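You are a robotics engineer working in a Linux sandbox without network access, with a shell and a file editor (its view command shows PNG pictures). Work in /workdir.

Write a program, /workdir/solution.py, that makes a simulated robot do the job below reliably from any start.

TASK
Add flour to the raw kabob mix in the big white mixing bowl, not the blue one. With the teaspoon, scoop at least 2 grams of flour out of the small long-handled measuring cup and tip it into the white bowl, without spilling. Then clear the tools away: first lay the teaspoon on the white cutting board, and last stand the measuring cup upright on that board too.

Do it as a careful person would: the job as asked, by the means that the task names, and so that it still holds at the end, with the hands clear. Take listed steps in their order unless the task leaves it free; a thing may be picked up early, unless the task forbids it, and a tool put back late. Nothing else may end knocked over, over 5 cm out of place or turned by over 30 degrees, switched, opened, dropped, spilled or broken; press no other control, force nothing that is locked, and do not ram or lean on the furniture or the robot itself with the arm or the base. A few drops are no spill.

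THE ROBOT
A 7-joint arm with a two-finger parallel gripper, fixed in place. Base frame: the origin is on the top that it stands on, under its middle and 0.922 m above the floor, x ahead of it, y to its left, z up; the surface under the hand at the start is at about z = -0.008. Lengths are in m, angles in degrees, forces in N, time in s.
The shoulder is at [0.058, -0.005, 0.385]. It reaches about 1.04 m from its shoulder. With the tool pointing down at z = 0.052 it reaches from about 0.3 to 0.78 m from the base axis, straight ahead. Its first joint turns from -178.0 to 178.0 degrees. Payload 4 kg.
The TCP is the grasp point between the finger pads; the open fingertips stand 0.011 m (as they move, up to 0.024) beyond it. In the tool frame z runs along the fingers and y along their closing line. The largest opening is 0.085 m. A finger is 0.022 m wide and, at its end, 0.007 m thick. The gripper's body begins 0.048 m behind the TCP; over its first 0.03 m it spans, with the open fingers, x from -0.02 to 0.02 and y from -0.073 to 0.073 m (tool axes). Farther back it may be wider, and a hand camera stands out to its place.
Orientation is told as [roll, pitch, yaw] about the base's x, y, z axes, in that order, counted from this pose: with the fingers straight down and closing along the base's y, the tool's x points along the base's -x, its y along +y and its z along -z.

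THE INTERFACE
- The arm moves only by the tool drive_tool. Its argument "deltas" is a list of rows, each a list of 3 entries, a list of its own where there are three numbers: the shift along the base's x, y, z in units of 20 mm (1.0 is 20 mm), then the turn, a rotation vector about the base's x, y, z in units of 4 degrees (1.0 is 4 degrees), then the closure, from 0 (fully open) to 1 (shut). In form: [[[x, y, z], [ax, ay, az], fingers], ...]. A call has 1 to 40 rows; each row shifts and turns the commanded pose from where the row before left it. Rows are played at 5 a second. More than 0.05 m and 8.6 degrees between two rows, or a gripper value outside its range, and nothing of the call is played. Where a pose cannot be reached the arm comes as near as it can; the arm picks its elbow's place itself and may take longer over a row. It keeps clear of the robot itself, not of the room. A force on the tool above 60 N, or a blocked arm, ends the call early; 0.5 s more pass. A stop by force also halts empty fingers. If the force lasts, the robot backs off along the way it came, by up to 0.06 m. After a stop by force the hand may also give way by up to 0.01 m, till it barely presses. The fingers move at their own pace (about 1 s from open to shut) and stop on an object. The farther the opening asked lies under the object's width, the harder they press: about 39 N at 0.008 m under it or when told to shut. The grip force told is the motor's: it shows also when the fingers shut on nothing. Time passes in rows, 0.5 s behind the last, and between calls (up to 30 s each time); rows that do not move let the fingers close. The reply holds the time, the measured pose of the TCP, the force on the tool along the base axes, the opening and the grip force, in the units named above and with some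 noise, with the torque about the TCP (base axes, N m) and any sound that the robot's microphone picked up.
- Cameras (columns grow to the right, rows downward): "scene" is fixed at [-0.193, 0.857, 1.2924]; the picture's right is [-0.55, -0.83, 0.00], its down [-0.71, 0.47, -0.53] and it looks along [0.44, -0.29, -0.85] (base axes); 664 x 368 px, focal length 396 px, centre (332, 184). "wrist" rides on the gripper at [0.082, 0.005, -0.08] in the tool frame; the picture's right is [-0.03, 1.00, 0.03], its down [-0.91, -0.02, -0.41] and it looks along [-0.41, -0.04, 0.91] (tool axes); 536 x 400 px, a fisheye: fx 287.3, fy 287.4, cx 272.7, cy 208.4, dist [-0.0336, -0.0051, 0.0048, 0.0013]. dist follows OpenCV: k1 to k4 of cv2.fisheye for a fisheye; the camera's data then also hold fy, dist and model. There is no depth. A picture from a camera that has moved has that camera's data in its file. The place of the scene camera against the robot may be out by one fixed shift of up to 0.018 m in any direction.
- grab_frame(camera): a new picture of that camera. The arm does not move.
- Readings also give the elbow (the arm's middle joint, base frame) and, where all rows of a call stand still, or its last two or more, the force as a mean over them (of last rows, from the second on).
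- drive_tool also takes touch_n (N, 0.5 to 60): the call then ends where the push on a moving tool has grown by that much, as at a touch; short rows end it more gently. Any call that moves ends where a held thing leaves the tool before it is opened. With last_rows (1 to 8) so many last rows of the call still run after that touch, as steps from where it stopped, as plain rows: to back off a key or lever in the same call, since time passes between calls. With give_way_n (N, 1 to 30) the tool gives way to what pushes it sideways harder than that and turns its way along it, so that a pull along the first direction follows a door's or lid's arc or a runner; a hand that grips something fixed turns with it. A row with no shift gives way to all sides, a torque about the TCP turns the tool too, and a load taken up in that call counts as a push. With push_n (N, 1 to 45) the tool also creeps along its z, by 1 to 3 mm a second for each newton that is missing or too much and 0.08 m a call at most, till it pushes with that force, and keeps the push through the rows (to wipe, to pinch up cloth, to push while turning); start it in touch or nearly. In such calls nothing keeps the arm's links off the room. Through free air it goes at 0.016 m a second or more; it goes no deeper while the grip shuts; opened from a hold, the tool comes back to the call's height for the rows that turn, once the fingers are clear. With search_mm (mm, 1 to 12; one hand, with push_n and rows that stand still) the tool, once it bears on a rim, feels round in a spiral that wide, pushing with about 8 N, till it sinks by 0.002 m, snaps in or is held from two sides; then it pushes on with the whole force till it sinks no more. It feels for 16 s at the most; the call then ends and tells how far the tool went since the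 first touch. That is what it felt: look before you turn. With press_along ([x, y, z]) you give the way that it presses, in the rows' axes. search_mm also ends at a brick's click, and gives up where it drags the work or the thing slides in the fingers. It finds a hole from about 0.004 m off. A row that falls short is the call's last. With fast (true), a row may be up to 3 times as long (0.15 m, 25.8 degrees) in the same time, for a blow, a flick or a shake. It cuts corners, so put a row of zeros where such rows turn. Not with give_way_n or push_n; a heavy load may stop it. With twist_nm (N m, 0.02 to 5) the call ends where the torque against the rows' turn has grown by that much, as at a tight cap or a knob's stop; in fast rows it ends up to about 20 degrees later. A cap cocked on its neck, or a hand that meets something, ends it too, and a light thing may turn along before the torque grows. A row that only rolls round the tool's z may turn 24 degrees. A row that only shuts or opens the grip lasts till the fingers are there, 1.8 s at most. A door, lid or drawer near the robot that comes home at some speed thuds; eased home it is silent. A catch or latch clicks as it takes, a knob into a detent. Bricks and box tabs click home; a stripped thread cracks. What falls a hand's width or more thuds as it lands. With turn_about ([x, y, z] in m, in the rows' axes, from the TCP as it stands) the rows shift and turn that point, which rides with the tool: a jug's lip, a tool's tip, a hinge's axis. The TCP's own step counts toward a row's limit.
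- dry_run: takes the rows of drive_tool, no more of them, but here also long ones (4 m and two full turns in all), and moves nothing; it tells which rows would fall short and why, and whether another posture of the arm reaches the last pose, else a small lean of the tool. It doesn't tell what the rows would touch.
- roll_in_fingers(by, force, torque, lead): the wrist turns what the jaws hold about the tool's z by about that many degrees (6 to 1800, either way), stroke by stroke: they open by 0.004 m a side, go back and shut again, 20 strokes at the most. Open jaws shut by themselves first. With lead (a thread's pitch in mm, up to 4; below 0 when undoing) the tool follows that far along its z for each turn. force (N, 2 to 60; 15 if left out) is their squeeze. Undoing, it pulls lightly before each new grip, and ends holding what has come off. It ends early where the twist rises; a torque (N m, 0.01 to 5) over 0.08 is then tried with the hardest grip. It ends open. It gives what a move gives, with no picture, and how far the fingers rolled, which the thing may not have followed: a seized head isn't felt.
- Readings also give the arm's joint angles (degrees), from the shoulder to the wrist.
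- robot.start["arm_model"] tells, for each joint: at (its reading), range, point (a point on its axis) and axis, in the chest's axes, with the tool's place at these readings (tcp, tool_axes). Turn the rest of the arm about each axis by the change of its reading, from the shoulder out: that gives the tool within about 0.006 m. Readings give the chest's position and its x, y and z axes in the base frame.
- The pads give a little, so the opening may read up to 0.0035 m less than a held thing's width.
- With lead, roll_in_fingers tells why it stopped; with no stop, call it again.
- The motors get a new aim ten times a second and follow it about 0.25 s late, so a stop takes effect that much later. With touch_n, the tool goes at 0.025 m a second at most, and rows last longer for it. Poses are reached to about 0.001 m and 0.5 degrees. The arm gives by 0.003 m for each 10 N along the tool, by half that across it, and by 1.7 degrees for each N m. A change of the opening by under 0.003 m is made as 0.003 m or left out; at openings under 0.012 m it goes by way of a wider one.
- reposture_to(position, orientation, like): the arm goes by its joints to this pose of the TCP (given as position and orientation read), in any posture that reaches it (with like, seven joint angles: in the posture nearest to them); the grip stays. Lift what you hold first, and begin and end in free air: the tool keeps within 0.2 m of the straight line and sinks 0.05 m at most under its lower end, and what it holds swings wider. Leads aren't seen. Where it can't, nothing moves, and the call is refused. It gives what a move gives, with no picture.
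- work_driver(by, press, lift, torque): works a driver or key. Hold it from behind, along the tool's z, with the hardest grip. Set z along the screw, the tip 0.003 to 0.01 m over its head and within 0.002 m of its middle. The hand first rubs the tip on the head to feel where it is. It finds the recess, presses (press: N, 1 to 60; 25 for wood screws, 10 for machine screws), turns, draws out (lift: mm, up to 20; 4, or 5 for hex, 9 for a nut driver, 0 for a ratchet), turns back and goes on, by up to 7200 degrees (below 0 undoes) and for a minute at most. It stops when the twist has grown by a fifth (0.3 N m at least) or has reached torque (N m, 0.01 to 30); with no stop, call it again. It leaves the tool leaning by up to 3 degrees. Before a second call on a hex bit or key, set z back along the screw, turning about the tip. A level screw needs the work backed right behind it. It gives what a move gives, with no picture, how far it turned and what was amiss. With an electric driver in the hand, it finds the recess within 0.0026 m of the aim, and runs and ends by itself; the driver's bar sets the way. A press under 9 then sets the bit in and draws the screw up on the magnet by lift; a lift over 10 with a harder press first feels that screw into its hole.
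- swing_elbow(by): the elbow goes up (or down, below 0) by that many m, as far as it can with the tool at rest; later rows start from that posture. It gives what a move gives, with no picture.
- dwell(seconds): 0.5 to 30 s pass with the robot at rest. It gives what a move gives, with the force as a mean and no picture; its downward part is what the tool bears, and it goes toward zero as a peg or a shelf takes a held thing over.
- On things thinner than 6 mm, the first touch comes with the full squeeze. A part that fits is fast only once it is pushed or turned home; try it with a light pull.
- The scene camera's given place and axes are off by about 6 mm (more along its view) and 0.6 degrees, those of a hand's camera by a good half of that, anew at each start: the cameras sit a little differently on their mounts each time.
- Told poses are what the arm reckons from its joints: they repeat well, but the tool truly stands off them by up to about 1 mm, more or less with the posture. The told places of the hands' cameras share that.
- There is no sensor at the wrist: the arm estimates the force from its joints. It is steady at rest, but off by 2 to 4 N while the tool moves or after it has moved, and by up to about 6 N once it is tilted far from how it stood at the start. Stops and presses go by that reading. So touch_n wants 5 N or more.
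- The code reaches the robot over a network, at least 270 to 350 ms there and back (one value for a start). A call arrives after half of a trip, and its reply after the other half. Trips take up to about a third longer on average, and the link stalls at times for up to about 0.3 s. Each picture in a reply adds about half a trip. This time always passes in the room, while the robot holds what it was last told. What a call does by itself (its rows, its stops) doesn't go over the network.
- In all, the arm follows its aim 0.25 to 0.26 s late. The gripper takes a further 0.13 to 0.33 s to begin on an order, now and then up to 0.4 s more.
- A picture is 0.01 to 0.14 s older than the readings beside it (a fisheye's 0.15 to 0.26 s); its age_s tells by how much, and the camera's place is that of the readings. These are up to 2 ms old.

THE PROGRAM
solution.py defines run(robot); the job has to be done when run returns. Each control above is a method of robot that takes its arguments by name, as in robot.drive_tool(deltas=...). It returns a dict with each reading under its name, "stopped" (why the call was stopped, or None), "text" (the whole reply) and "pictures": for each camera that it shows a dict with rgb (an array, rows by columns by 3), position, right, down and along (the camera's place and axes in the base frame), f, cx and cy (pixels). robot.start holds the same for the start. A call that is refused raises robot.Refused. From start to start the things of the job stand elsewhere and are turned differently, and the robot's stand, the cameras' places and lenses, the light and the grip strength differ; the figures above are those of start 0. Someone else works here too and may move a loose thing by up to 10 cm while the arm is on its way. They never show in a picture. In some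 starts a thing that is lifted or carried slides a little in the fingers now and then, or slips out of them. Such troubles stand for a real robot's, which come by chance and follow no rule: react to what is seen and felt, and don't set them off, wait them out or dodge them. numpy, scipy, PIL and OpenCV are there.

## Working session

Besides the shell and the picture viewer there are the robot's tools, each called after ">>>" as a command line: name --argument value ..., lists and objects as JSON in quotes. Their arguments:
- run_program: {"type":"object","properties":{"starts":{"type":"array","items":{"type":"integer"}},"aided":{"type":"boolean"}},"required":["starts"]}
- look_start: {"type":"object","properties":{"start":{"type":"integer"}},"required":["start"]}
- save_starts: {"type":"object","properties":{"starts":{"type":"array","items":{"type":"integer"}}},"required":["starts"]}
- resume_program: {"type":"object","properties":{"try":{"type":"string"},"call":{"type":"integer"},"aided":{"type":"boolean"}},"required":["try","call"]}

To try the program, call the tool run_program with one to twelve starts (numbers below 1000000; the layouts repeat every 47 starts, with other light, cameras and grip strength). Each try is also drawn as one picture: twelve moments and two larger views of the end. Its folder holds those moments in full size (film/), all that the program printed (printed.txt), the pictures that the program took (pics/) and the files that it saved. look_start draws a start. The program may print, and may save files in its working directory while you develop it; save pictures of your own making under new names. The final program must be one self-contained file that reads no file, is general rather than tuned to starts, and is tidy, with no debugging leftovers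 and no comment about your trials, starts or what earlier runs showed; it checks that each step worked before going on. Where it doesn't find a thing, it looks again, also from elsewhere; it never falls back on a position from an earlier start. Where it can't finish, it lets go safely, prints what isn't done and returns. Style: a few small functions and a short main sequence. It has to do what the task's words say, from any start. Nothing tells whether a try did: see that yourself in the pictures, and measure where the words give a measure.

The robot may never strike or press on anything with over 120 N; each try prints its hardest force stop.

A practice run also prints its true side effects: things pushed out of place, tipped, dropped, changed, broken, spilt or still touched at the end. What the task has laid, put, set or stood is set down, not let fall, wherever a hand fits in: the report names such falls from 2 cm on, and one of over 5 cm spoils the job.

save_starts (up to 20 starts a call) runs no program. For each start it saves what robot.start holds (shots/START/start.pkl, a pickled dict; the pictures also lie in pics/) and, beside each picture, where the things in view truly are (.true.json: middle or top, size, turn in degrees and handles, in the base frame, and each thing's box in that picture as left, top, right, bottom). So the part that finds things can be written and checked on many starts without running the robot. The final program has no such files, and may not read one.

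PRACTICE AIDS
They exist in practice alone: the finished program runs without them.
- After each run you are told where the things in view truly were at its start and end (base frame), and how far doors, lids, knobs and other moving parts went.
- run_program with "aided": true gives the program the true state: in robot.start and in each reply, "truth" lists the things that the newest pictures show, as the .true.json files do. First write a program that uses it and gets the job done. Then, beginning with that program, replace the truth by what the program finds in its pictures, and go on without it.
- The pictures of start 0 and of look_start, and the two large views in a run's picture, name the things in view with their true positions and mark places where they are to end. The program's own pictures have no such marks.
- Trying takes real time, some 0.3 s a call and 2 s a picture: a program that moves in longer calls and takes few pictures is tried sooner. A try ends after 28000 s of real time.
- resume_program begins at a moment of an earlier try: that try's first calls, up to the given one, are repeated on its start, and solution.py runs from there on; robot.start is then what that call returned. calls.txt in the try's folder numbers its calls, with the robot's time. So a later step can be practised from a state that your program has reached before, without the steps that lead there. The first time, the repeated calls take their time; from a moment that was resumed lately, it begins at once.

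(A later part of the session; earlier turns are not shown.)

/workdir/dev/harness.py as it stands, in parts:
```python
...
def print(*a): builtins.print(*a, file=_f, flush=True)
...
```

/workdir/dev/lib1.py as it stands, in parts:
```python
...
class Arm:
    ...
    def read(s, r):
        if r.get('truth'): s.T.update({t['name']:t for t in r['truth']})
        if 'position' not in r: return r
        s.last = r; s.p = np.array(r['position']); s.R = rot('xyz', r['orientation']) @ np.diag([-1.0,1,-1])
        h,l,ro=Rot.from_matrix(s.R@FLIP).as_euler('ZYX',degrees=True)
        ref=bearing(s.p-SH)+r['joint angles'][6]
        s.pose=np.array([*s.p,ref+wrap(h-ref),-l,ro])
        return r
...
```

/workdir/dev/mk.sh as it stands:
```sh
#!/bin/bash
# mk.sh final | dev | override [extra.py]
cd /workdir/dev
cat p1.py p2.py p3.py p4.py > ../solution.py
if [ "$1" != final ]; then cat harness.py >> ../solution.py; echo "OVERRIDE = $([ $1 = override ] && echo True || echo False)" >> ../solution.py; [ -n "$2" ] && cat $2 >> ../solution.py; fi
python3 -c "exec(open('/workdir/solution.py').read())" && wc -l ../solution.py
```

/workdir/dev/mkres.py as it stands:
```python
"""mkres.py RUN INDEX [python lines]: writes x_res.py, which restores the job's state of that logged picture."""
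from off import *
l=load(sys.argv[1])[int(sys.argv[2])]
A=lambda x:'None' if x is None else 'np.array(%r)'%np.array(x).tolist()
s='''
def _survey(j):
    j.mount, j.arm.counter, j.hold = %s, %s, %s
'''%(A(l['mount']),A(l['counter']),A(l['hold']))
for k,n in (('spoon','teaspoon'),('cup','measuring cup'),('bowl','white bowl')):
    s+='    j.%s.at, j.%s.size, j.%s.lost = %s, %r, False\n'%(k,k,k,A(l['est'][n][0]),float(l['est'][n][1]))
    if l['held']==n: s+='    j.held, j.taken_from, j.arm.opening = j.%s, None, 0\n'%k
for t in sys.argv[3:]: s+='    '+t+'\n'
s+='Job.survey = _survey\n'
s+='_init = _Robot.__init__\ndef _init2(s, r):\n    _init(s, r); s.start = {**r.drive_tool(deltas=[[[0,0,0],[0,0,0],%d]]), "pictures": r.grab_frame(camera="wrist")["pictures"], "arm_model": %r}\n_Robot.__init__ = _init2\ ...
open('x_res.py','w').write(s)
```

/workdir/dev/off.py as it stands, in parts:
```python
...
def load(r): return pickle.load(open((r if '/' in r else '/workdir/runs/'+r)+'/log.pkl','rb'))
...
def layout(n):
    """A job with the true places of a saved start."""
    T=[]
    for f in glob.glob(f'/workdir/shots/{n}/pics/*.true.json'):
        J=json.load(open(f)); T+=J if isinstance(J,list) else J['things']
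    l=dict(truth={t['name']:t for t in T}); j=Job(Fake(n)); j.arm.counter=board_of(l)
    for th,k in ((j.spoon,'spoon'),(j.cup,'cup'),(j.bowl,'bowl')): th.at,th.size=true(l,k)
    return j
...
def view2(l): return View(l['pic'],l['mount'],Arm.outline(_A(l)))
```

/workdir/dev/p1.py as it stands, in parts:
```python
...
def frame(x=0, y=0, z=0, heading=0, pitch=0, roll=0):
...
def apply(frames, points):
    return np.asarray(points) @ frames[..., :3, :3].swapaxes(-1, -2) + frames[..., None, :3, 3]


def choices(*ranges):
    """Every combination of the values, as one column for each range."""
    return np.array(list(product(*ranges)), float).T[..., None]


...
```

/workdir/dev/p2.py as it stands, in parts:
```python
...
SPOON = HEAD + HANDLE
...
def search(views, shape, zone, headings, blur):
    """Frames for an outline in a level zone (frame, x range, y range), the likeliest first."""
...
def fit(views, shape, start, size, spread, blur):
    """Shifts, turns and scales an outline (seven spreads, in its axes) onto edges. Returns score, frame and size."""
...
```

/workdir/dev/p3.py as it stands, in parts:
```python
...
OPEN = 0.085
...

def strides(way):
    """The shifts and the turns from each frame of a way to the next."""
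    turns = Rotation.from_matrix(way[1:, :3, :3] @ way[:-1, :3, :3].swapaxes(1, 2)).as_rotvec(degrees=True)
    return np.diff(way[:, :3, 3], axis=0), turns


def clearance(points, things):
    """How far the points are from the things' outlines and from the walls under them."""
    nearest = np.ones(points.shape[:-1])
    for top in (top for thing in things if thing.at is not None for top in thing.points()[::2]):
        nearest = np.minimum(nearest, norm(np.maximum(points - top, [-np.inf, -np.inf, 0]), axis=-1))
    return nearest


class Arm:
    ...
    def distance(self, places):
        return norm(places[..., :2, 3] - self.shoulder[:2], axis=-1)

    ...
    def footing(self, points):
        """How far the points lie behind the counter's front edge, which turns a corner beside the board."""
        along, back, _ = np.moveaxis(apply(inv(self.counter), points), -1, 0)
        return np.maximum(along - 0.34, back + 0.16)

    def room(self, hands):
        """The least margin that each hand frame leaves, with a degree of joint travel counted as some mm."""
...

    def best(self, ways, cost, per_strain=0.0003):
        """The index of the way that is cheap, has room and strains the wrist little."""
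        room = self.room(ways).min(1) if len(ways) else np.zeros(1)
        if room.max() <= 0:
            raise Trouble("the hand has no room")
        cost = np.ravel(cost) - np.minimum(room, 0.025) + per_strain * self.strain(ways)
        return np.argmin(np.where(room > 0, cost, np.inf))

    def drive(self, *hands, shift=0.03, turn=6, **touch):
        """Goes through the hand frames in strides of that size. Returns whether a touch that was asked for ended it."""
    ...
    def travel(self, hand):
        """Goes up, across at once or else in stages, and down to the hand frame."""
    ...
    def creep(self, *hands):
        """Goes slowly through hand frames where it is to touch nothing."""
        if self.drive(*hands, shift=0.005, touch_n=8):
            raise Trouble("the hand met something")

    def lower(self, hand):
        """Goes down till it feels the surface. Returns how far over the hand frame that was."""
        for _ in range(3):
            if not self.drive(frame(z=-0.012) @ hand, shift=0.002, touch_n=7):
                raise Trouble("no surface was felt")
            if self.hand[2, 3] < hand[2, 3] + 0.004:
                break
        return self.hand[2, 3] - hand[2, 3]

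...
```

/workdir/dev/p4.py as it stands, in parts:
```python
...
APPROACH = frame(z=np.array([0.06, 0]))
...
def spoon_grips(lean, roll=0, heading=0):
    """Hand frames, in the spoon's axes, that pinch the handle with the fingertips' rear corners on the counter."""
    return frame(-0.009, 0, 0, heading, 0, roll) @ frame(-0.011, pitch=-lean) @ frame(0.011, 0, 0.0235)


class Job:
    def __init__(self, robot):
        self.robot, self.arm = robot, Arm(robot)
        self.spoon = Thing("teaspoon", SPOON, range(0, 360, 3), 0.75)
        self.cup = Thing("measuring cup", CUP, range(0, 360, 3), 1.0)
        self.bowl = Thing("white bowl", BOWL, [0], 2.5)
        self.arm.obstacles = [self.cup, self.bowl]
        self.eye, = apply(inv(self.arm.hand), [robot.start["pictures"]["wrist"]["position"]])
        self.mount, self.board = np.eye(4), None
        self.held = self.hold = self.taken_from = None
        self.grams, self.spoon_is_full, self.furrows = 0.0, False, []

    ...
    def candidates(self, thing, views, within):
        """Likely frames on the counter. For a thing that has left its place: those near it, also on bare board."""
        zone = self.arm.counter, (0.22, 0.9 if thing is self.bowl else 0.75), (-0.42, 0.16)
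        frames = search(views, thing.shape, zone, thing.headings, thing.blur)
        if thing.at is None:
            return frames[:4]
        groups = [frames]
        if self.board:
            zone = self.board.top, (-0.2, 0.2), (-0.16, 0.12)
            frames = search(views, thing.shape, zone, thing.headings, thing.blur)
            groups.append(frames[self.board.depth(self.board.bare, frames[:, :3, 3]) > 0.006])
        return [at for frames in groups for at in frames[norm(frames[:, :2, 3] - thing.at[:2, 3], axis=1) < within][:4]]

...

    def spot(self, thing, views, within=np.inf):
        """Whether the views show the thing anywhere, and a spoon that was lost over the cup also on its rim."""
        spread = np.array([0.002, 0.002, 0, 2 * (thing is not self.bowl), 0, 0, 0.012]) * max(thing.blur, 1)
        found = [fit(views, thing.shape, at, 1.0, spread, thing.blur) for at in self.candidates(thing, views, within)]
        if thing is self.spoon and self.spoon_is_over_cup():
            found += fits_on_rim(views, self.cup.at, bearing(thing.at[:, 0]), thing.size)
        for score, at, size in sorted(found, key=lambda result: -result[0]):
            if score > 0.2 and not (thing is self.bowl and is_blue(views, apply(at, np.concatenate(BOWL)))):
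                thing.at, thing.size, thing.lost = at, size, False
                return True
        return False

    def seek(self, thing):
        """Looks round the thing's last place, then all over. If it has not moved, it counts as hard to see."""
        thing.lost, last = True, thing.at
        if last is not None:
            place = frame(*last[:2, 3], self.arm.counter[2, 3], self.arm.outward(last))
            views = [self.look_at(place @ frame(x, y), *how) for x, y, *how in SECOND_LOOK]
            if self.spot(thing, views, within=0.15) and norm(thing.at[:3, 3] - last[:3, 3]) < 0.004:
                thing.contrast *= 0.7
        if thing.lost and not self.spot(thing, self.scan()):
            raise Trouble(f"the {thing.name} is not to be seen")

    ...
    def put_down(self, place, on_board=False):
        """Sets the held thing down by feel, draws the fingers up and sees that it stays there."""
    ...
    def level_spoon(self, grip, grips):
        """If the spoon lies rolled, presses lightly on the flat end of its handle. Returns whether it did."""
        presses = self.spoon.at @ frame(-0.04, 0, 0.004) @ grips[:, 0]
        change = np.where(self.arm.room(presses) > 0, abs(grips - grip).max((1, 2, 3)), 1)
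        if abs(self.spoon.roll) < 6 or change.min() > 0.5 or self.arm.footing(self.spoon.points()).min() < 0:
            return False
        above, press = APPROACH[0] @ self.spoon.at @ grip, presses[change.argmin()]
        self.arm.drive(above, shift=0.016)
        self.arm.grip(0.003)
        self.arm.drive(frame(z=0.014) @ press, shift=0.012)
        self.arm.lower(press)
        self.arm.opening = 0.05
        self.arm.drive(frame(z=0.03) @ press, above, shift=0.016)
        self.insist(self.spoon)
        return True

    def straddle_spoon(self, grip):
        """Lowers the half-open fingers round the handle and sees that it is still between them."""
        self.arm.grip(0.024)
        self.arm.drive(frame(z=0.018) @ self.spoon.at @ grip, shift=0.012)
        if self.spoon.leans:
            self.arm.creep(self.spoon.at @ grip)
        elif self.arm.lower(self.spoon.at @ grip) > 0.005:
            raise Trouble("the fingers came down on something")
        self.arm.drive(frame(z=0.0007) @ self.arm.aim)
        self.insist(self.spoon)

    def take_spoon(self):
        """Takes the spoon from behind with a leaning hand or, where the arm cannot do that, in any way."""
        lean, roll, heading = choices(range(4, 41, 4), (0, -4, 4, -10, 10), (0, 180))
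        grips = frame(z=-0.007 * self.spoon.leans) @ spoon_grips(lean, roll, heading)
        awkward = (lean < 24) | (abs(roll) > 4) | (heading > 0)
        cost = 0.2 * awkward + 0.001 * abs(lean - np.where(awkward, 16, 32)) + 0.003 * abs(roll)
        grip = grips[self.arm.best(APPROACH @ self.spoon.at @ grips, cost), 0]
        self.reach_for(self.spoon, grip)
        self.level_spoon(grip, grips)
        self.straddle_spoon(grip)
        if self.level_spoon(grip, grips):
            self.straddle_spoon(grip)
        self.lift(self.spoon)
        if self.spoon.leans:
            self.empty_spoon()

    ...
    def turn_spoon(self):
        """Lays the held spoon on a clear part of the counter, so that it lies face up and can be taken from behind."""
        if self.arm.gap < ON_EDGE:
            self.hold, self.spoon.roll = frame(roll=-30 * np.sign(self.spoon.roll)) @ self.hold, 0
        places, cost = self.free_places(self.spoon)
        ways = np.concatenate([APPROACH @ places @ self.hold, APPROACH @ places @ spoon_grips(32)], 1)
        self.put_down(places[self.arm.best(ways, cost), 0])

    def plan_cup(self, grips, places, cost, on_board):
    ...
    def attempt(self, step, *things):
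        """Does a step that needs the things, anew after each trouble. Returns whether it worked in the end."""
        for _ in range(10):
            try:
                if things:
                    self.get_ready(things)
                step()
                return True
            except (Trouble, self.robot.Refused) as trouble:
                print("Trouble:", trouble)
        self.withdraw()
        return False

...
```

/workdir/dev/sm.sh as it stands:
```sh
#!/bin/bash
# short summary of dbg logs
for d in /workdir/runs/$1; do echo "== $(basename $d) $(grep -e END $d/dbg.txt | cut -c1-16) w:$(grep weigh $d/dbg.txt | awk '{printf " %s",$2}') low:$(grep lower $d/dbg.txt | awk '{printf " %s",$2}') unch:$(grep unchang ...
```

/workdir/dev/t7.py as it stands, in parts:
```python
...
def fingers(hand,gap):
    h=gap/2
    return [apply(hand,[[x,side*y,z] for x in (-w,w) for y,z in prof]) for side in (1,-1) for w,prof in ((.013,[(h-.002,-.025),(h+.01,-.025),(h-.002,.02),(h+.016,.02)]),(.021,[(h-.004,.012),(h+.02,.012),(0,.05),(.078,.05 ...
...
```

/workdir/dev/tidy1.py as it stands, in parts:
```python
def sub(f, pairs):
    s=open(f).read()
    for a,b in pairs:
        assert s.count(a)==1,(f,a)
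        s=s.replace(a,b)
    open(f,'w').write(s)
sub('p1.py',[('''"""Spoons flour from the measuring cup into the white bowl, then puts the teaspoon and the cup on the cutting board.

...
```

View /workdir/dev/m.png

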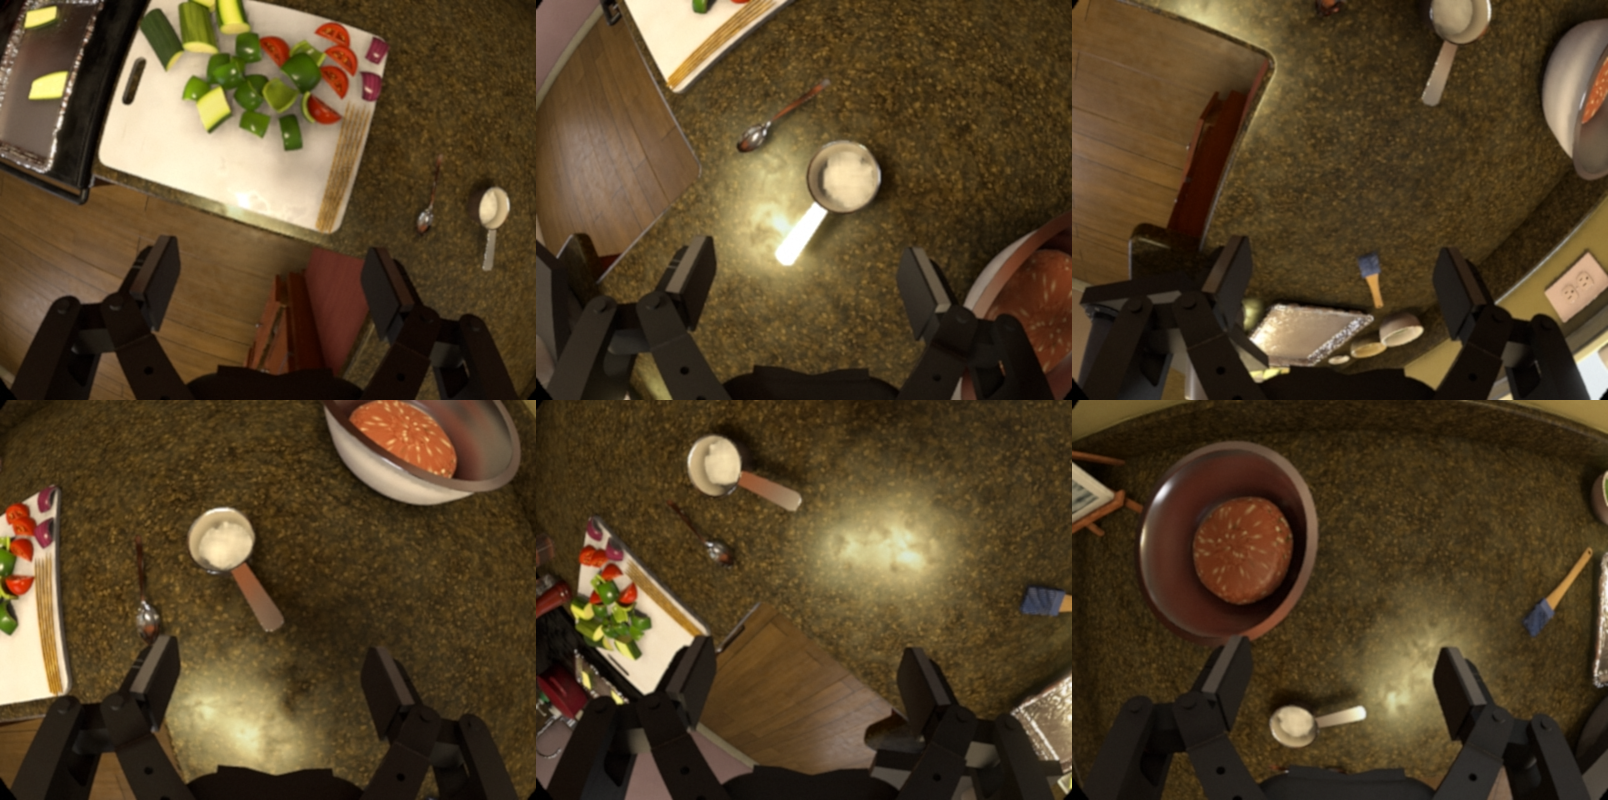

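```bash
cd /workdir/dev; cat > ts.py <<'EOF'
from off import *
import os
from multiprocessing import Pool
def f(r):
    L=load(r); j=layout(7); j.arm.counter=L[7]['counter']; bowl=L[-1]['est']['white bowl'][0]; cup=L[7]['est']['measuring cup'][0]
    t=next(l['est']['teaspoon'][0] for l in L if l['est']['teaspoon'][0] is not None)
    V=[view2(l) for l in L[:6]]
    for v in V: v.camera=v.told@L[7]['mount']
    spread = np.array([0.002, 0.002, 0, 2, 0, 0, 0.012])
    F=search(V,SPOON,(j.arm.counter,(0.22,0.75),(-0.42,0.19)),range(0,360,3),.75)
    F=F[norm((F-bowl)[:,:2,3],axis=1)>.125]
    R=[fit(V,SPOON,at,1.0,spread,.75) for at in F[:5]]
    tr=[(s,k) for k,(s,a,z) in enumerate(R) if norm((a-t)[:2,3])<.01 and abs(a-t).max()<.3]
    s,a=max(((s,a) for s,a,z in R if not(norm((a-t)[:2,3])<.01 and abs(a-t).max()<.3)),key=lambda x:x[0])
    return (max(tr) if tr else (0,9)), s, r[-12:], (inv(j.arm.counter)@a)[:2,3], norm((a-bowl)[:2,3]), norm((a-cup)[:2,3]), norm((a-t)[:2,3])
rs=[r for p in ('018','021','022','023','030','031','032') for r in sorted(glob.glob('/workdir/runs/'+p+'*'))]
R=Pool(2).map(f,rs)
P=lambda x:print('%s true %.3f rank %d false %.3f at %s bowl %.2f cup %.2f spoon %.2f'%(x[2],*x[0],x[1],*x[3:]))
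for x in sorted(R,key=lambda x:x[0][0])[:8]: P(x)
print()
for x in sorted(R,key=lambda x:-x[1])[:12]: P(x)
print(len(R),[x[0][1] for x in R if x[0][1]])
EOF
OMP_NUM_THREADS=1 timeout 570 python3 ts.py
```

```text
multiprocessing.pool.RemoteTraceback: 
"""
Traceback (most recent call last):
  File "/workdir/dev/ts.py", line 15, in f
    return (max(tr) if tr else (0,9)), s, r[-12:], (inv(j.arm.counter)@a)[:2,3], norm((a-bowl)[:2,3]), norm((a-cup)[:2,3]), norm((a-t)[:2,3])
                                                                                                             ~^~~~
TypeError: unsupported operand type(s) for -: 'float' and 'NoneType'
"""

The above exception was the direct cause of the following exception:

Traceback (most recent call last):
  File "/workdir/dev/ts.py", line 17, in <module>
    R=Pool(2).map(f,rs)
TypeError: unsupported operand type(s) for -: 'float' and 'NoneType'
```

```bash
cd /workdir/dev; sed -i "s/cup=L\[7\]\['est'\]\['measuring cup'\]\[0\]/cup=next(l['est']['measuring cup'][0] for l in L if l['est']['measuring cup'][0] is not None)/" ts.py; grep -l "spot meas.*False.*None" ../runs/0{18,21,22,23,30,31,32}*/dbg.txt; grep "spot white bowl.*\(False\|0\.2[0-3] \)" ../runs/0{18,21,22,23,30,31,32}*/dbg.txt | cut -c1-110;  OMP_NUM_THREADS=1 timeout 570 python3 ts.py
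```

```text
../runs/018_start4/dbg.txt
../runs/018_start48/dbg.txt
../runs/018_start5/dbg.txt
../runs/018_start4/dbg.txt:    spot white bowl False [0.07 0.06 0.01] None 0
../runs/018_start48/dbg.txt:    spot white bowl False [0.07 0.05 0.03] None 0
../runs/018_start48/dbg.txt:    spot white bowl True [0.21 0.18 0.16] (array([0.601, 0.103]), 1.006) 0
../runs/018_start5/dbg.txt:    spot white bowl False [0.04 0.02 0.01] None 0
../runs/021_start21/dbg.txt:    spot white bowl True [0.22 0.07 0.06] (array([ 0.705, -0.01 ]), 0.982) 0
../runs/022_start116/dbg.txt:    spot white bowl True [0.24 0.22 0.09] (array([ 0.727, -0.007]), 0.983) 0
../runs/022_start96/dbg.txt:    spot white bowl True [0.22 0.1  0.09] (array([ 0.82 , -0.013]), 0.993) 0
../runs/030_start35/dbg.txt:    spot white bowl True [0.24 0.23 0.1 ] (array([ 0.763, -0.187]), 1.027) 0Traceback (most recent call last):
  File "/workdir/dev/ts.py", line 19, in <module>
    for x in sorted(R,key=lambda x:x[0][0])[:8]: P(x)
             ~~~~~~^^^^^^^^^^^^^^^^^^^^^^^^
  File "/workdir/dev/ts.py", line 19, in <lambda>
    for x in sorted(R,key=lambda x:x[0][0])[:8]: P(x)
                                   ~^^^
TypeError: 'NoneType' object is not subscriptable
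```

```bash
cd /workdir/dev; sed -i "s/'018',//; s/^R=Pool(2).map(f,rs)/R=[f(r) for r in rs]/" ts.py; OMP_NUM_THREADS=1 timeout 570 python3 ts.py; for t in "white bowl" "measuring cup" teaspoon; do echo "check $t:"; grep -h "check $t" ../runs/0{22,23,30,31,32}*/dbg.txt | sed 's/[^[]*\[//; s/\].*//' | sort -n | uniq -c | head -14 | awk '{printf "%s×%s ",$2,$1}'; echo;  echo "spot:"; grep -h "spot $t" ../runs/0{22,23,30,31,32}*/dbg.txt | sed 's/[^[]*\[//; s/ .*//' | sort -n | uniq -c | head -8 | awk '{printf "%s×%s ",$2,$1}'; echo; done; echo hold; grep -h "  hold" ../runs/0{22,23,30,31,32}*/dbg.txt | sed 's/[^[]*\[//; s/\].*//' | sort -n | head -8 | tr '\n' ' '
```

```text
032_start242 true 0.185 rank 0 false 0.163 at [ 0.263 -0.176] bowl 0.51 cup 0.24 spoon 0.15
/023_start27 true 0.234 rank 0 false 0.160 at [ 0.262 -0.167] bowl 0.49 cup 0.20 spoon 0.19
031_start201 true 0.238 rank 1 false 0.198 at [ 0.227 -0.173] bowl 0.47 cup 0.26 spoon 0.15
032_start197 true 0.258 rank 0 false 0.146 at [0.419 0.01 ] bowl 0.37 cup 0.09 spoon 0.05
/021_start27 true 0.259 rank 0 false 0.166 at [ 0.256 -0.171] bowl 0.49 cup 0.20 spoon 0.19
/023_start30 true 0.260 rank 0 false 0.170 at [0.222 0.095] bowl 0.59 cup 0.33 spoon 0.21
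022_start104 true 0.263 rank 0 false 0.144 at [ 0.274 -0.177] bowl 0.45 cup 0.17 spoon 0.21
030_start168 true 0.276 rank 0 false 0.183 at [ 0.292 -0.397] bowl 0.61 cup 0.32 spoon 0.42

022_start119 true 0.390 rank 0 false 0.222 at [ 0.301 -0.168] bowl 0.48 cup 0.30 spoon 0.09
031_start213 true 0.389 rank 0 false 0.205 at [ 0.298 -0.177] bowl 0.48 cup 0.30 spoon 0.09
031_start188 true 0.354 rank 0 false 0.201 at [ 0.262 -0.165] bowl 0.54 cup 0.25 spoon 0.13
031_start193 true 0.377 rank 0 false 0.200 at [ 0.258 -0.162] bowl 0.50 cup 0.31 spoon 0.12
031_start201 true 0.238 rank 1 false 0.198 at [ 0.227 -0.173] bowl 0.47 cup 0.26 spoon 0.15
/023_start74 true 0.331 rank 0 false 0.196 at [ 0.29  -0.398] bowl 0.61 cup 0.32 spoon 0.42
/030_start19 true 0.294 rank 0 false 0.195 at [0.218 0.018] bowl 0.50 cup 0.23 spoon 0.12
/030_start35 true 0.302 rank 0 false 0.194 at [ 0.326 -0.189] bowl 0.44 cup 0.18 spoon 0.09
/021_start19 true 0.288 rank 0 false 0.192 at [0.218 0.017] bowl 0.50 cup 0.23 spoon 0.12
022_start105 true 0.372 rank 0 false 0.192 at [0.216 0.069] bowl 0.57 cup 0.33 spoon 0.21
/030_start74 true 0.285 rank 0 false 0.185 at [ 0.289 -0.399] bowl 0.61 cup 0.33 spoon 0.42
030_start168 true 0.276 rank 0 false 0.183 at [ 0.292 -0.397] bowl 0.61 cup 0.32 spoon 0.42
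60 [1]
check white bowl:
0.3×1 0.32×2 0.33×2 0.34×1 0.35×3 0.36×5 0.37×6 0.38×5 0.39×5 0.4×6 0.41×4 0.42×9 0.43×8 0.44×10 
spot:
0.22×1 0.24×3 0.25×2 0.26×1 0.29×8 0.3×4 0.31×1 0.32×3 
check measuring cup:
0.08×1 0.29×1 0.3×1 0.32×2 0.33×1 0.34×2 0.35×1 0.36×1 0.37×5 0.38×7 0.39×6 0.4×6 0.41×6 0.42×9 
spot:
0.42×1 0.44×1 0.46×2 0.48×6 0.49×4 0.5×2 0.52×2 0.53×1 
check teaspoon:
-0.×1 0.02×2 0.03×2 0.04×3 0.05×4 0.06×1 0.07×4 0.08×1 0.17×5 0.18×4 0.19×2 0.2×8 0.21×8 0.22×5 
spot:
0.19×1 0.22×2 0.23×2 0.24×2 0.25×2 0.26×6 0.27×2 0.28×5 
hold
0.14 0.16 0.18 0.18 0.2 0.23 0.23 0.23 
```

```bash
cd /workdir/dev && for i in 1 2 3 4; do cp p$i.py old/p${i}_r32.py; done; python3 - <<'EOF'
exec(open('tidy1.py').read().split("sub('p1.py'")[0])
sub('p3.py',[
('''

def strides(way):''','''# Points on the knuckles of nearly shut fingers.
KNUCKLES = list(product((-0.011, 0.011), (-0.036, -0.02, 0.02, 0.036), [0.032]))


def strides(way):'''),
('''    def best(self, ways''','''    def crowding(self, hands):
        """A cost for each hand frame at which the knuckles come close to a thing."""
        return 50 * np.maximum(0.02 - clearance(apply(hands, KNUCKLES), self.obstacles).min(-1), 0)

    def best(self, ways'''),
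])
sub('p4.py',[
('''    return frame(-0.009, 0, 0, heading, 0, roll) @''','''    return frame(-0.009, 0, abs(roll) / 3000, heading, 0, roll) @'''),
('''self.grams, self.spoon_is_full, self.furrows = 0.0, False, []''','''self.grams, self.spoon_is_full, self.furrows, self.blocked_grips = 0.0, False, [], []'''),
('''(-0.42, 0.16)
''','''(-0.42, 0.19)
'''),
('''            return frames[:4]
''','''            return frames[:6]
'''),
('''    def spot(self, thing, views, within=np.inf):
''','''    def doubt(self, thing, at):
        """What is taken off a score where the edge of the counter, the board or the bowl may pass for the thing."""
        on_edge = self.arm.footing([at[:3, 3]])[0] < 0.01 or abs((inv(self.arm.counter) @ at)[0, 3] - 0.2) < 0.035
        on_bowl = thing is not self.bowl and self.bowl.at is not None and norm((at - self.bowl.at)[:2, 3]) < 0.13
        return 0.06 * (on_edge or on_bowl)

    def spot(self, thing, views, within=np.inf, least=0.16):
'''),
('''        for score, at, size in sorted(found, key=lambda result: -result[0]):
            if score > 0.2 and''','''        found = [(score - self.doubt(thing, at), at, size) for score, at, size in found]
        for score, at, size in sorted(found, key=lambda result: -result[0]):
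            if score > least and'''),
('''self.spot(thing, views, within=0.15) and''','''self.spot(thing, views, within=0.15, least=0.2) and'''),
('''        change = np.where(self.arm.room(presses) > 0, abs(grips - grip).max((1, 2, 3)), 1)
''','''        change = abs(grips - grip).max((1, 2, 3)) + self.arm.crowding(presses) + (self.arm.room(presses) <= 0)
'''),
('''        self.arm.grip(0.024)
        self.arm.drive(frame(z=0.018) @ self.spoon.at @ grip, shift=0.012)
        if self.spoon.leans:
            self.arm.creep(self.spoon.at @ grip)
        elif self.arm.lower(self.spoon.at @ grip) > 0.005:
            raise''','''        hand = self.spoon.at @ grip
        self.arm.grip(0.024)
        self.arm.drive(frame(z=0.018) @ hand, shift=0.012)
        if self.arm.drive(hand, shift=0.005, touch_n=8) if self.spoon.leans else self.arm.lower(hand) > 0.005:
            self.blocked_grips.append(grip)
            raise'''),
('''    def take_spoon(self):
''','''    def draw_spoon_in(self):
        """Hooks the fingertips behind the spoon, draws it nearer and looks where it has come to lie."""
        side, lean = choices((-90, 90), range(20, 56, 5))
        corners = frame([0.025, 0.025, -0.05], 0, [0.06, 0, 0], 0, -lean)
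        ways = self.spoon.at @ frame(0.005, heading=side) @ corners @ frame(0.011, 0, 0.0235)
        above, behind, nearer = ways[self.arm.best(ways, 0.0005 * lean + self.arm.distance(ways[:, 2:]))]
        self.arm.grip(0.024)
        self.arm.travel(above)
        over_counter = frame(z=self.arm.lower(behind) + 0.002)
        self.spoon.lost = True
        self.arm.creep(over_counter @ behind, over_counter @ nearer)
        self.arm.drive(over_counter @ behind, above, shift=0.012)
        self.arm.grip(OPEN)
        self.seek(self.spoon)

    def take_spoon(self):
'''),
('''        awkward = (lean < 24)''','''        for _ in range(3):
            if self.arm.distance(self.spoon.at) > 0.76 and self.arm.room(self.spoon.at @ grips).max() < 0.003:
                self.draw_spoon_in()
        awkward = (lean < 24)'''),
('''        grip = grips[self.arm.best(APPROACH @ self.spoon.at @ grips, cost), 0]
''','''        cost += sum(0.25 * (abs(grips - blocked).max((2, 3)) < 0.15) for blocked in self.blocked_grips)
        hands = self.spoon.at @ grips
        grip = grips[self.arm.best(APPROACH @ hands, cost + self.arm.crowding(hands)), 0]
'''),
('''            self.hold, self.spoon.roll = frame(roll=-30 * np.sign(self.spoon.roll)) @ self.hold, 0
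''','''            side = np.sign(self.spoon.roll - np.degrees(self.hold[2, 1] * self.hold[1, 1]))
            self.hold, self.spoon.roll = frame(roll=-30 * side) @ self.hold, 0
'''),
('''        self.put_down(places[self.arm.best(ways, cost), 0])
''','''        self.put_down(places[self.arm.best(ways, cost + self.arm.crowding(ways[:, 1::2]).max(1)), 0])
'''),
('''        for _ in range(10):
            try:''','''        for _ in range(14):
            try:'''),
])
EOF
grep -n "ON_EDGE" p4.py
```

```text
4:ON_EDGE = 0.004  # The fingers shut farther than this on a spoon that has rolled onto its side.
333:        return (off[:3, 3] < [0.012, 0.005, 0.005]).all() and off.max() < 0.25 and self.arm.gap > ON_EDGE
337:        if self.arm.gap < ON_EDGE:
```

```bash
cd /workdir/dev && python3 - <<'EOF'
exec(open('tidy1.py').read().split("sub('p1.py'")[0])
sub('p4.py',[
('''            if self.arm.distance(self.spoon.at) > 0.76 and self.arm.room(self.spoon.at @ grips).max() < 0.003:
''','''            room = self.arm.room(APPROACH @ self.spoon.at @ grips).min(1)
            if room.max() < 0.003 and self.arm.distance(self.spoon.at) > 0.76:
'''),
('''        if self.arm.drive(hand, shift=0.005, touch_n=8) if self.spoon.leans else self.arm.lower(hand) > 0.005:
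''','''        blocked = self.arm.drive(hand, shift=0.005, touch_n=8) if self.spoon.leans else self.arm.lower(hand) > 0.005
        if blocked:
''')])
EOF
cat p?.py | awk 'length>120{print NR": "length": "$0}'; ./mk.sh dev; OMP_NUM_THREADS=1 timeout 500 python3 dry.py 'range(36)' '[0]' > dry.out 2>&1; wc -l < dry.out; grep -c turnon dry.out; grep -e FAIL -e REACH -e Error dry.out | cut -c1-200; cat > mc3.py <<'EOF'
from off import *
lean, roll, heading = choices(range(4, 41, 4), (0, -4, 4, -10, 10), (0, 180)); grips=spoon_grips(lean,roll,heading)
for n,at in pickle.load(open('bad.pkl','rb')):
    j=layout(n); j.spoon.at=at
    if j.arm.distance(at)<.76: continue
    side, lean = choices((-90, 90), range(20, 56, 5))
    corners = frame([0.025, 0.025, -0.05], 0, [0.06, 0, 0], 0, -lean)
    ways = at @ frame(0.005, heading=side) @ corners @ frame(0.011, 0, 0.0235)
    try: b=j.arm.best(ways, 0.0005 * lean + j.arm.distance(ways[:, 2:])); print(n,side[b],lean[b],j.arm.room(ways[b]))
    except Trouble: print(n,'none')
EOF
python3 mc3.py
```

```text
1129 ../solution.py
36
9
9 [-90.] [35.] [0.031 0.017 0.017]
9 [-90.] [35.] [0.033 0.017 0.017]
9 [-90.] [35.] [0.023 0.017 0.017]
9 [-90.] [20.] [0.015 0.012 0.01 ]
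9 [-90.] [35.] [0.045 0.017 0.017]
9 [-90.] [35.] [0.029 0.017 0.017]
9 [-90.] [35.] [0.043 0.017 0.017]
9 [-90.] [35.] [0.026 0.017 0.017]
26 [-90.] [25.] [0.026 0.019 0.019]
```

```bash
cd /workdir/dev; grep grab_frame ../runs/032_start245/calls.txt | sed -n '13p'; python3 mkres.py 032_start245 12; ./mk.sh dev x_res.py
```

```text
40 101.4 s grab_frame
1140 ../solution.py
```

>>> resume_program --try "032_start245" --call 40

```text
start 245: the program ran to its end; ended at 362 s after 100 calls; force stops 0; side effects: none; picture: runs/033_start245/film.png
truly, at the start (base frame, m): teaspoon middle [0.6, 0.499, 0.005], turned -27.0 degrees; measuring cup of flour middle [0.574, 0.343, 0.02], turned -20.0 degrees; mixing bowl middle [0.724, 0.145, 0.056], turned 34.0 degrees; cutting board middle [0.341, 0.76, 0.004], turned -47.0 degrees; raw kabob mix middle [0.723, 0.144, 0.024]; pastry brush middle [0.456, -0.066, 0.004], turned 82.0 degrees; bamboo skewer middle [0.434, 0.568, 0.012], turned 41.0 degrees; bamboo skewer middle [0.432, 0.576, 0.012], turned 42.0 degrees; bamboo skewer middle [0.423, 0.577, 0.012], turned 43.0 degrees; bamboo skewer middle [0.42, 0.584, 0.012], turned 44.0 degrees; bamboo skewer middle [0.417, 0.591, 0.012], turned 45.0 degrees
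truly, at the end (base frame, m): teaspoon middle [0.176, 0.765, 0.017], turned 131.0 degrees; measuring cup of flour middle [0.28, 0.653, 0.032], turned -50.0 degrees; mixing bowl middle [0.724, 0.145, 0.056], turned 34.0 degrees; cutting board middle [0.341, 0.76, 0.004], turned -47.0 degrees; short zucchini piece middle [0.301, 0.753, 0.023], turned -175.0 degrees; piece of green pepper middle [0.342, 0.704, 0.019], turned -49.0 degrees; piece of green pepper middle [0.349, 0.743, 0.023], turned -83.0 degrees; piece of green pepper middle [0.343, 0.779, 0.03], turned -93.0 degrees; piece of green pepper middle [0.381, 0.664, 0.021], turned -108.0 degrees; piece of green pepper middle [0.292, 0.798, 0.018], turned -55.0 degrees; piece of green pepper middle [0.372, 0.749, 0.018], turned -22.0 degrees; piece of green pepper middle [0.359, 0.788, 0.025], turned -132.0 degrees; piece of green pepper middle [0.395, 0.722, 0.019], turned -72.0 degrees; piece of green pepper middle [0.341, 0.81, 0.021], turned -119.0 degrees; piece of green pepper middle [0.418, 0.681, 0.022], turned -111.0 degrees; tomato wedge middle [0.438, 0.666, 0.024], turned 113.0 degrees
```

```bash
cd /workdir/dev; ./sm.sh '033*'; grep -e spot -e "check teasp" -e "best take" ../runs/033_start245/dbg.txt | head -8 | cut -c1-110; grep grab_frame ../runs/032_start192/calls.txt | sed -n '14p'; python3 mkres.py 032_start192 13; ./mk.sh dev x_res.py
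```

```text
== 033_start245 END 362.0 4.6257 w: 3.26 1.37 low: 0.5 -0.6 0.6 0.1 0.6 unch: 0.98 0.95 z:
    spot teaspoon True [0.28 0.11 0.09] (array([0.452, 0.058]), 0.998) 0
    best take_spoon room 17 [[37.0, 57.0, -91.0], [38.0, 54.0, -93.0]]
    check teaspoon True [0.42] (array([0.452, 0.057]), 0.999) 14
    check teaspoon True [0.28] (array([0.451, 0.059]), 0.998) -4
    check teaspoon True [0.3] (array([0.451, 0.059]), 1.0) -1
    check teaspoon True [0.48] (array([-0.1 , -0.12]), 1.004) -3
49 110.7 s grab_frame
1140 ../solution.py
```

>>> resume_program --try "032_start192" --call 49

```text
start 192: the program ran to its end; ended at 424 s after 118 calls; force stops 0; side effects: none; picture: runs/034_start192/film.png
truly, at the start (base frame, m): teaspoon middle [0.592, 0.402, 0.0], turned 103.0 degrees; measuring cup of flour middle [0.544, 0.265, 0.015], turned -113.0 degrees; mixing bowl middle [0.752, 0.107, 0.05], turned -17.0 degrees; cutting board middle [0.397, 0.737, -0.002], turned -49.0 degrees
truly, at the end (base frame, m): teaspoon middle [0.232, 0.746, 0.011], turned 111.0 degrees; measuring cup of flour middle [0.349, 0.624, 0.026], turned -39.0 degrees; mixing bowl middle [0.752, 0.107, 0.05], turned -17.0 degrees; cutting board middle [0.397, 0.737, -0.002], turned -49.0 degrees; piece of green pepper middle [0.394, 0.681, 0.012], turned -51.0 degrees; short zucchini piece middle [0.356, 0.73, 0.016], turned -176.0 degrees; piece of green pepper middle [0.431, 0.64, 0.016], turned -110.0 degrees; piece of green pepper middle [0.404, 0.72, 0.017], turned -84.0 degrees; piece of green pepper middle [0.4, 0.756, 0.023], turned -95.0 degrees; piece of green pepper middle [0.427, 0.725, 0.012], turned -24.0 degrees; piece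 of green pepper middle [0.35, 0.775, 0.012], turned -55.0 degrees; piece of green pepper middle [0.449, 0.698, 0.013], turned -74.0 degrees; piece of green pepper middle [0.47, 0.657, 0.016], turned -112.0 degrees; piece of green pepper middle [0.418, 0.765, 0.018], turned -133.0 degrees; piece of green pepper middle [0.399, 0.787, 0.015], turned -121.0 degrees; tomato wedge middle [0.49, 0.642, 0.018], turned 111.0 degrees
```

```bash
cd /workdir/dev; ./sm.sh '034*'; sed -n '/^#1 /,/^#9/p' ../runs/034_start192/dbg.txt | cut -c1-110;  grep grab_frame ../runs/030_start33/calls.txt | sed -n '21p'; sed -n '/^#19/,/^#23/p' ../runs/030_start33/dbg.txt | cut -c1-110; python3 mkres.py 030_start33 20; ./mk.sh dev x_res.py
```

```text
== 034_start192 END 424.1 4.7247 w: 3.06 1.67 low: 0.4 1.8 0.5 -1.1 0.5 -0.1 0.5 unch: 0.98 0.91 z:
#1 get_ready/see_board/look_at 122.3 [ 63  47   0  66   4  56 -19] 0.0853
    best take_spoon room 19 [[15.0, 73.0, -123.0], [15.0, 69.0, -124.0]]
#2 take_spoon/reach_for/insist 134.4 [  40   73    0   43   15   73 -122] 0.0853
    check teaspoon True [0.39] (array([ 0.42 , -0.104]), 0.984) 0
    lower 0.4
#3 take_spoon/straddle_spoon/insist 143.3 [  40   78    1   41   14   69 -123] 0.0245
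    check teaspoon True [0.36] (array([ 0.421, -0.104]), 1.008) -2
    best turn_spoon room 17 [[-16.0, 76.0, 109.0], [34.0, 70.0, -112.0]]
    lower 1.8
#4 add_flour/turn_spoon/put_down 174.5 [ 17  85 -59  28  44  81  93] 0.0853
    check teaspoon True [0.35] (array([ 0.417, -0.06 ]), 0.99) -1
    best take_spoon room 17 [[33.0, 73.0, -111.0], [34.0, 71.0, -112.0]]
#5 take_spoon/reach_for/insist 189.8 [  51   78    4   37   30   72 -109] 0.0853
    check teaspoon True [0.3] (array([ 0.417, -0.061]), 0.986) -1
    lower 0.5
#6 take_spoon/straddle_spoon/insist 198.6 [  51   83    4   36   30   69 -111] 0.0241
    check teaspoon True [0.29] (array([ 0.415, -0.06 ]), 0.999) -2
    best scoop room 25 [[-34.0, 52.0, -68.0], [31.0, 81.0, -134.0]]
#7 attempt/add_flour/scoop 211.9 [ 20  54  -2  79 -32  51 -68] 0.0071
    hold [0.48] [1.9 0.7 1.6] [ 0.1 -0.4  1.1] None None
#8 add_flour/scoop/insist 211.9 [ 20  54  -2  79 -32  51 -68] 0.0071
    check measuring cup True [0.45] (array([ 0.437, -0.18 ]), 1.008) 0
    best way_to_pour room 43 [[34.0, 81.0, -127.0], [-72.0, 37.0, -55.0]]
#9 attempt/add_flour/pour 234.6 [ 49  63  38  70   5  47 -86] 0.0068
77 185.5 s grab_frame
#19 get_ready/seek/look_at 185.2 [ 60  65   1  36  22  76 -50] 0.0851
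    spot teaspoon True [0.42 0.42 0.42] (array([0.397, 0.041]), 1.004) 5
    best take_spoon room 0 [[-44.0, 74.0, 102.0], [-45.0, 73.0, 102.0]]
#20 take_spoon/reach_for/insist 200.9 [ 32  84  -4  22 -40  73 103] 0.0851
    check teaspoon True [0.49] (array([0.398, 0.042]), 1.004) 1
Trouble: the hand met something
    best take_spoon room 12 [[-13.0, 64.0, -102.0], [-14.0, 59.0, -100.0]]
#21 take_spoon/reach_for/insist 228.9 [  45   74    2   31  -15   63 -100] 0.0847
    check teaspoon True [0.4] (array([0.4 , 0.04]), 1.004) 1
#22 take_spoon/lift/insist 236.2 [ 44  79   1  32 -16  58 -97] 0.0243
    check teaspoon True [0.35] (array([0.4 , 0.04]), 1.004) -1
    best empty_spoon room 11 [[-13.0, 65.0, -103.0], [-67.0, 74.0, -64.0]]
    best turn_spoon room 12 [[1.0, 40.0, -34.0], [48.0, 28.0, -82.0]]
    REFUSED reposture_to it found no way there; nothing moved
    lower 7.7
#23 add_flour/turn_spoon/put_down 277.2 [ 54  68  -1  55   2  39 -34] 0.0851
1140 ../solution.py
```

>>> resume_program --try "030_start33" --call 77

```text
start 33: the program ran to its end; ended at 553 s after 156 calls; force stops 0; side effects: none; picture: runs/035_start33/film.png
truly, at the start (base frame, m): teaspoon middle [0.467, 0.517, 0.003], turned 48.0 degrees; measuring cup of flour middle [0.615, 0.577, 0.018], turned 59.0 degrees; mixing bowl middle [0.761, 0.344, 0.053], turned -167.0 degrees; cutting board middle [0.244, 0.801, 0.001], turned -39.0 degrees; pastry brush middle [0.473, 0.006, 0.001], turned 109.0 degrees; pillar candle middle [0.782, -0.051, 0.373], turned 2.0 degrees; potted orchid middle [0.874, 0.083, 0.505], turned -57.0 degrees; bowl of cilantro chutney middle [0.507, -0.189, 0.025], turned -39.0 degrees
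truly, at the end (base frame, m): teaspoon middle [0.09, 0.768, 0.014], turned 122.0 degrees; measuring cup of flour middle [0.166, 0.726, 0.029], turned 123.0 degrees; mixing bowl middle [0.761, 0.344, 0.053], turned -167.0 degrees; cutting board middle [0.244, 0.801, 0.001], turned -39.0 degrees; piece of green pepper middle [0.25, 0.746, 0.016], turned -41.0 degrees; short zucchini piece middle [0.206, 0.786, 0.02], turned -166.0 degrees; piece of green pepper middle [0.293, 0.714, 0.018], turned -100.0 degrees; piece of green pepper middle [0.254, 0.786, 0.02], turned -74.0 degrees; piece of green pepper middle [0.244, 0.821, 0.026], turned -85.0 degrees; piece of green pepper middle [0.275, 0.796, 0.016], turned -14.0 degrees; piece of green pepper middle [0.193, 0.829, 0.015], turned -45.0 degrees; piece of green pepper middle [0.3, 0.773, 0.016], turned -63.0 degrees; piece of green pepper middle [0.328, 0.738, 0.019], turned -102.0 degrees; piece of green pepper middle [0.26, 0.833, 0.021], turned -124.0 degrees; piece of green pepper middle [0.239, 0.85, 0.018], turned -111.0 degrees; bamboo skewer middle [0.335, 0.649, 0.009], turned 53.0 degrees
```

```bash
cd /workdir/dev; ./sm.sh '035*'; sed -n '/^#1 /,/^#5/p' ../runs/035_start33/dbg.txt | cut -c1-110; ./mk.sh dev
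```

```text
== 035_start33 END 552.8 3.4396 w: 2.95 0.49 low: 3.5 -1.7 -0.2 0.7 -0.1 -1.7 -0.2 0.6 0.6 unch: 1.0 1.0 z:
#1 get_ready/see_board/look_at 197.2 [ 75  46   0  67   5  55 -20] 0.0851
    best take_spoon room 15 [[-13.0, 60.0, -101.0], [-14.0, 55.0, -99.0]]
#2 take_spoon/reach_for/insist 208.3 [  44   72    0   36  -13   58 -100] 0.0851
    check teaspoon True [0.35] (array([0.397, 0.041]), 1.004) 2
#3 take_spoon/straddle_spoon/insist 215.5 [ 44  79  -1  31 -13  59 -98] 0.0243
    check teaspoon True [0.31] (array([0.398, 0.041]), 1.004) -1
    best empty_spoon room 11 [[-13.0, 66.0, -102.0], [-66.0, 75.0, -64.0]]
    best turn_spoon room 16 [[2.0, 40.0, -34.0], [48.0, 28.0, -82.0]]
    REFUSED reposture_to it found no way there; nothing moved
    lower 3.5
#4 add_flour/turn_spoon/put_down 253.2 [ 54  68  -1  55   3  39 -34] 0.0851
    check teaspoon True [0.35] (array([0.332, 0.029]), 0.991) -9
    best take_spoon room 17 [[43.0, 31.0, -76.0], [48.0, 28.0, -82.0]]
#5 take_spoon/reach_for/insist 260.1 [ 66  66   7  66  33  28 -70] 0.0851
1129 ../solution.py
```

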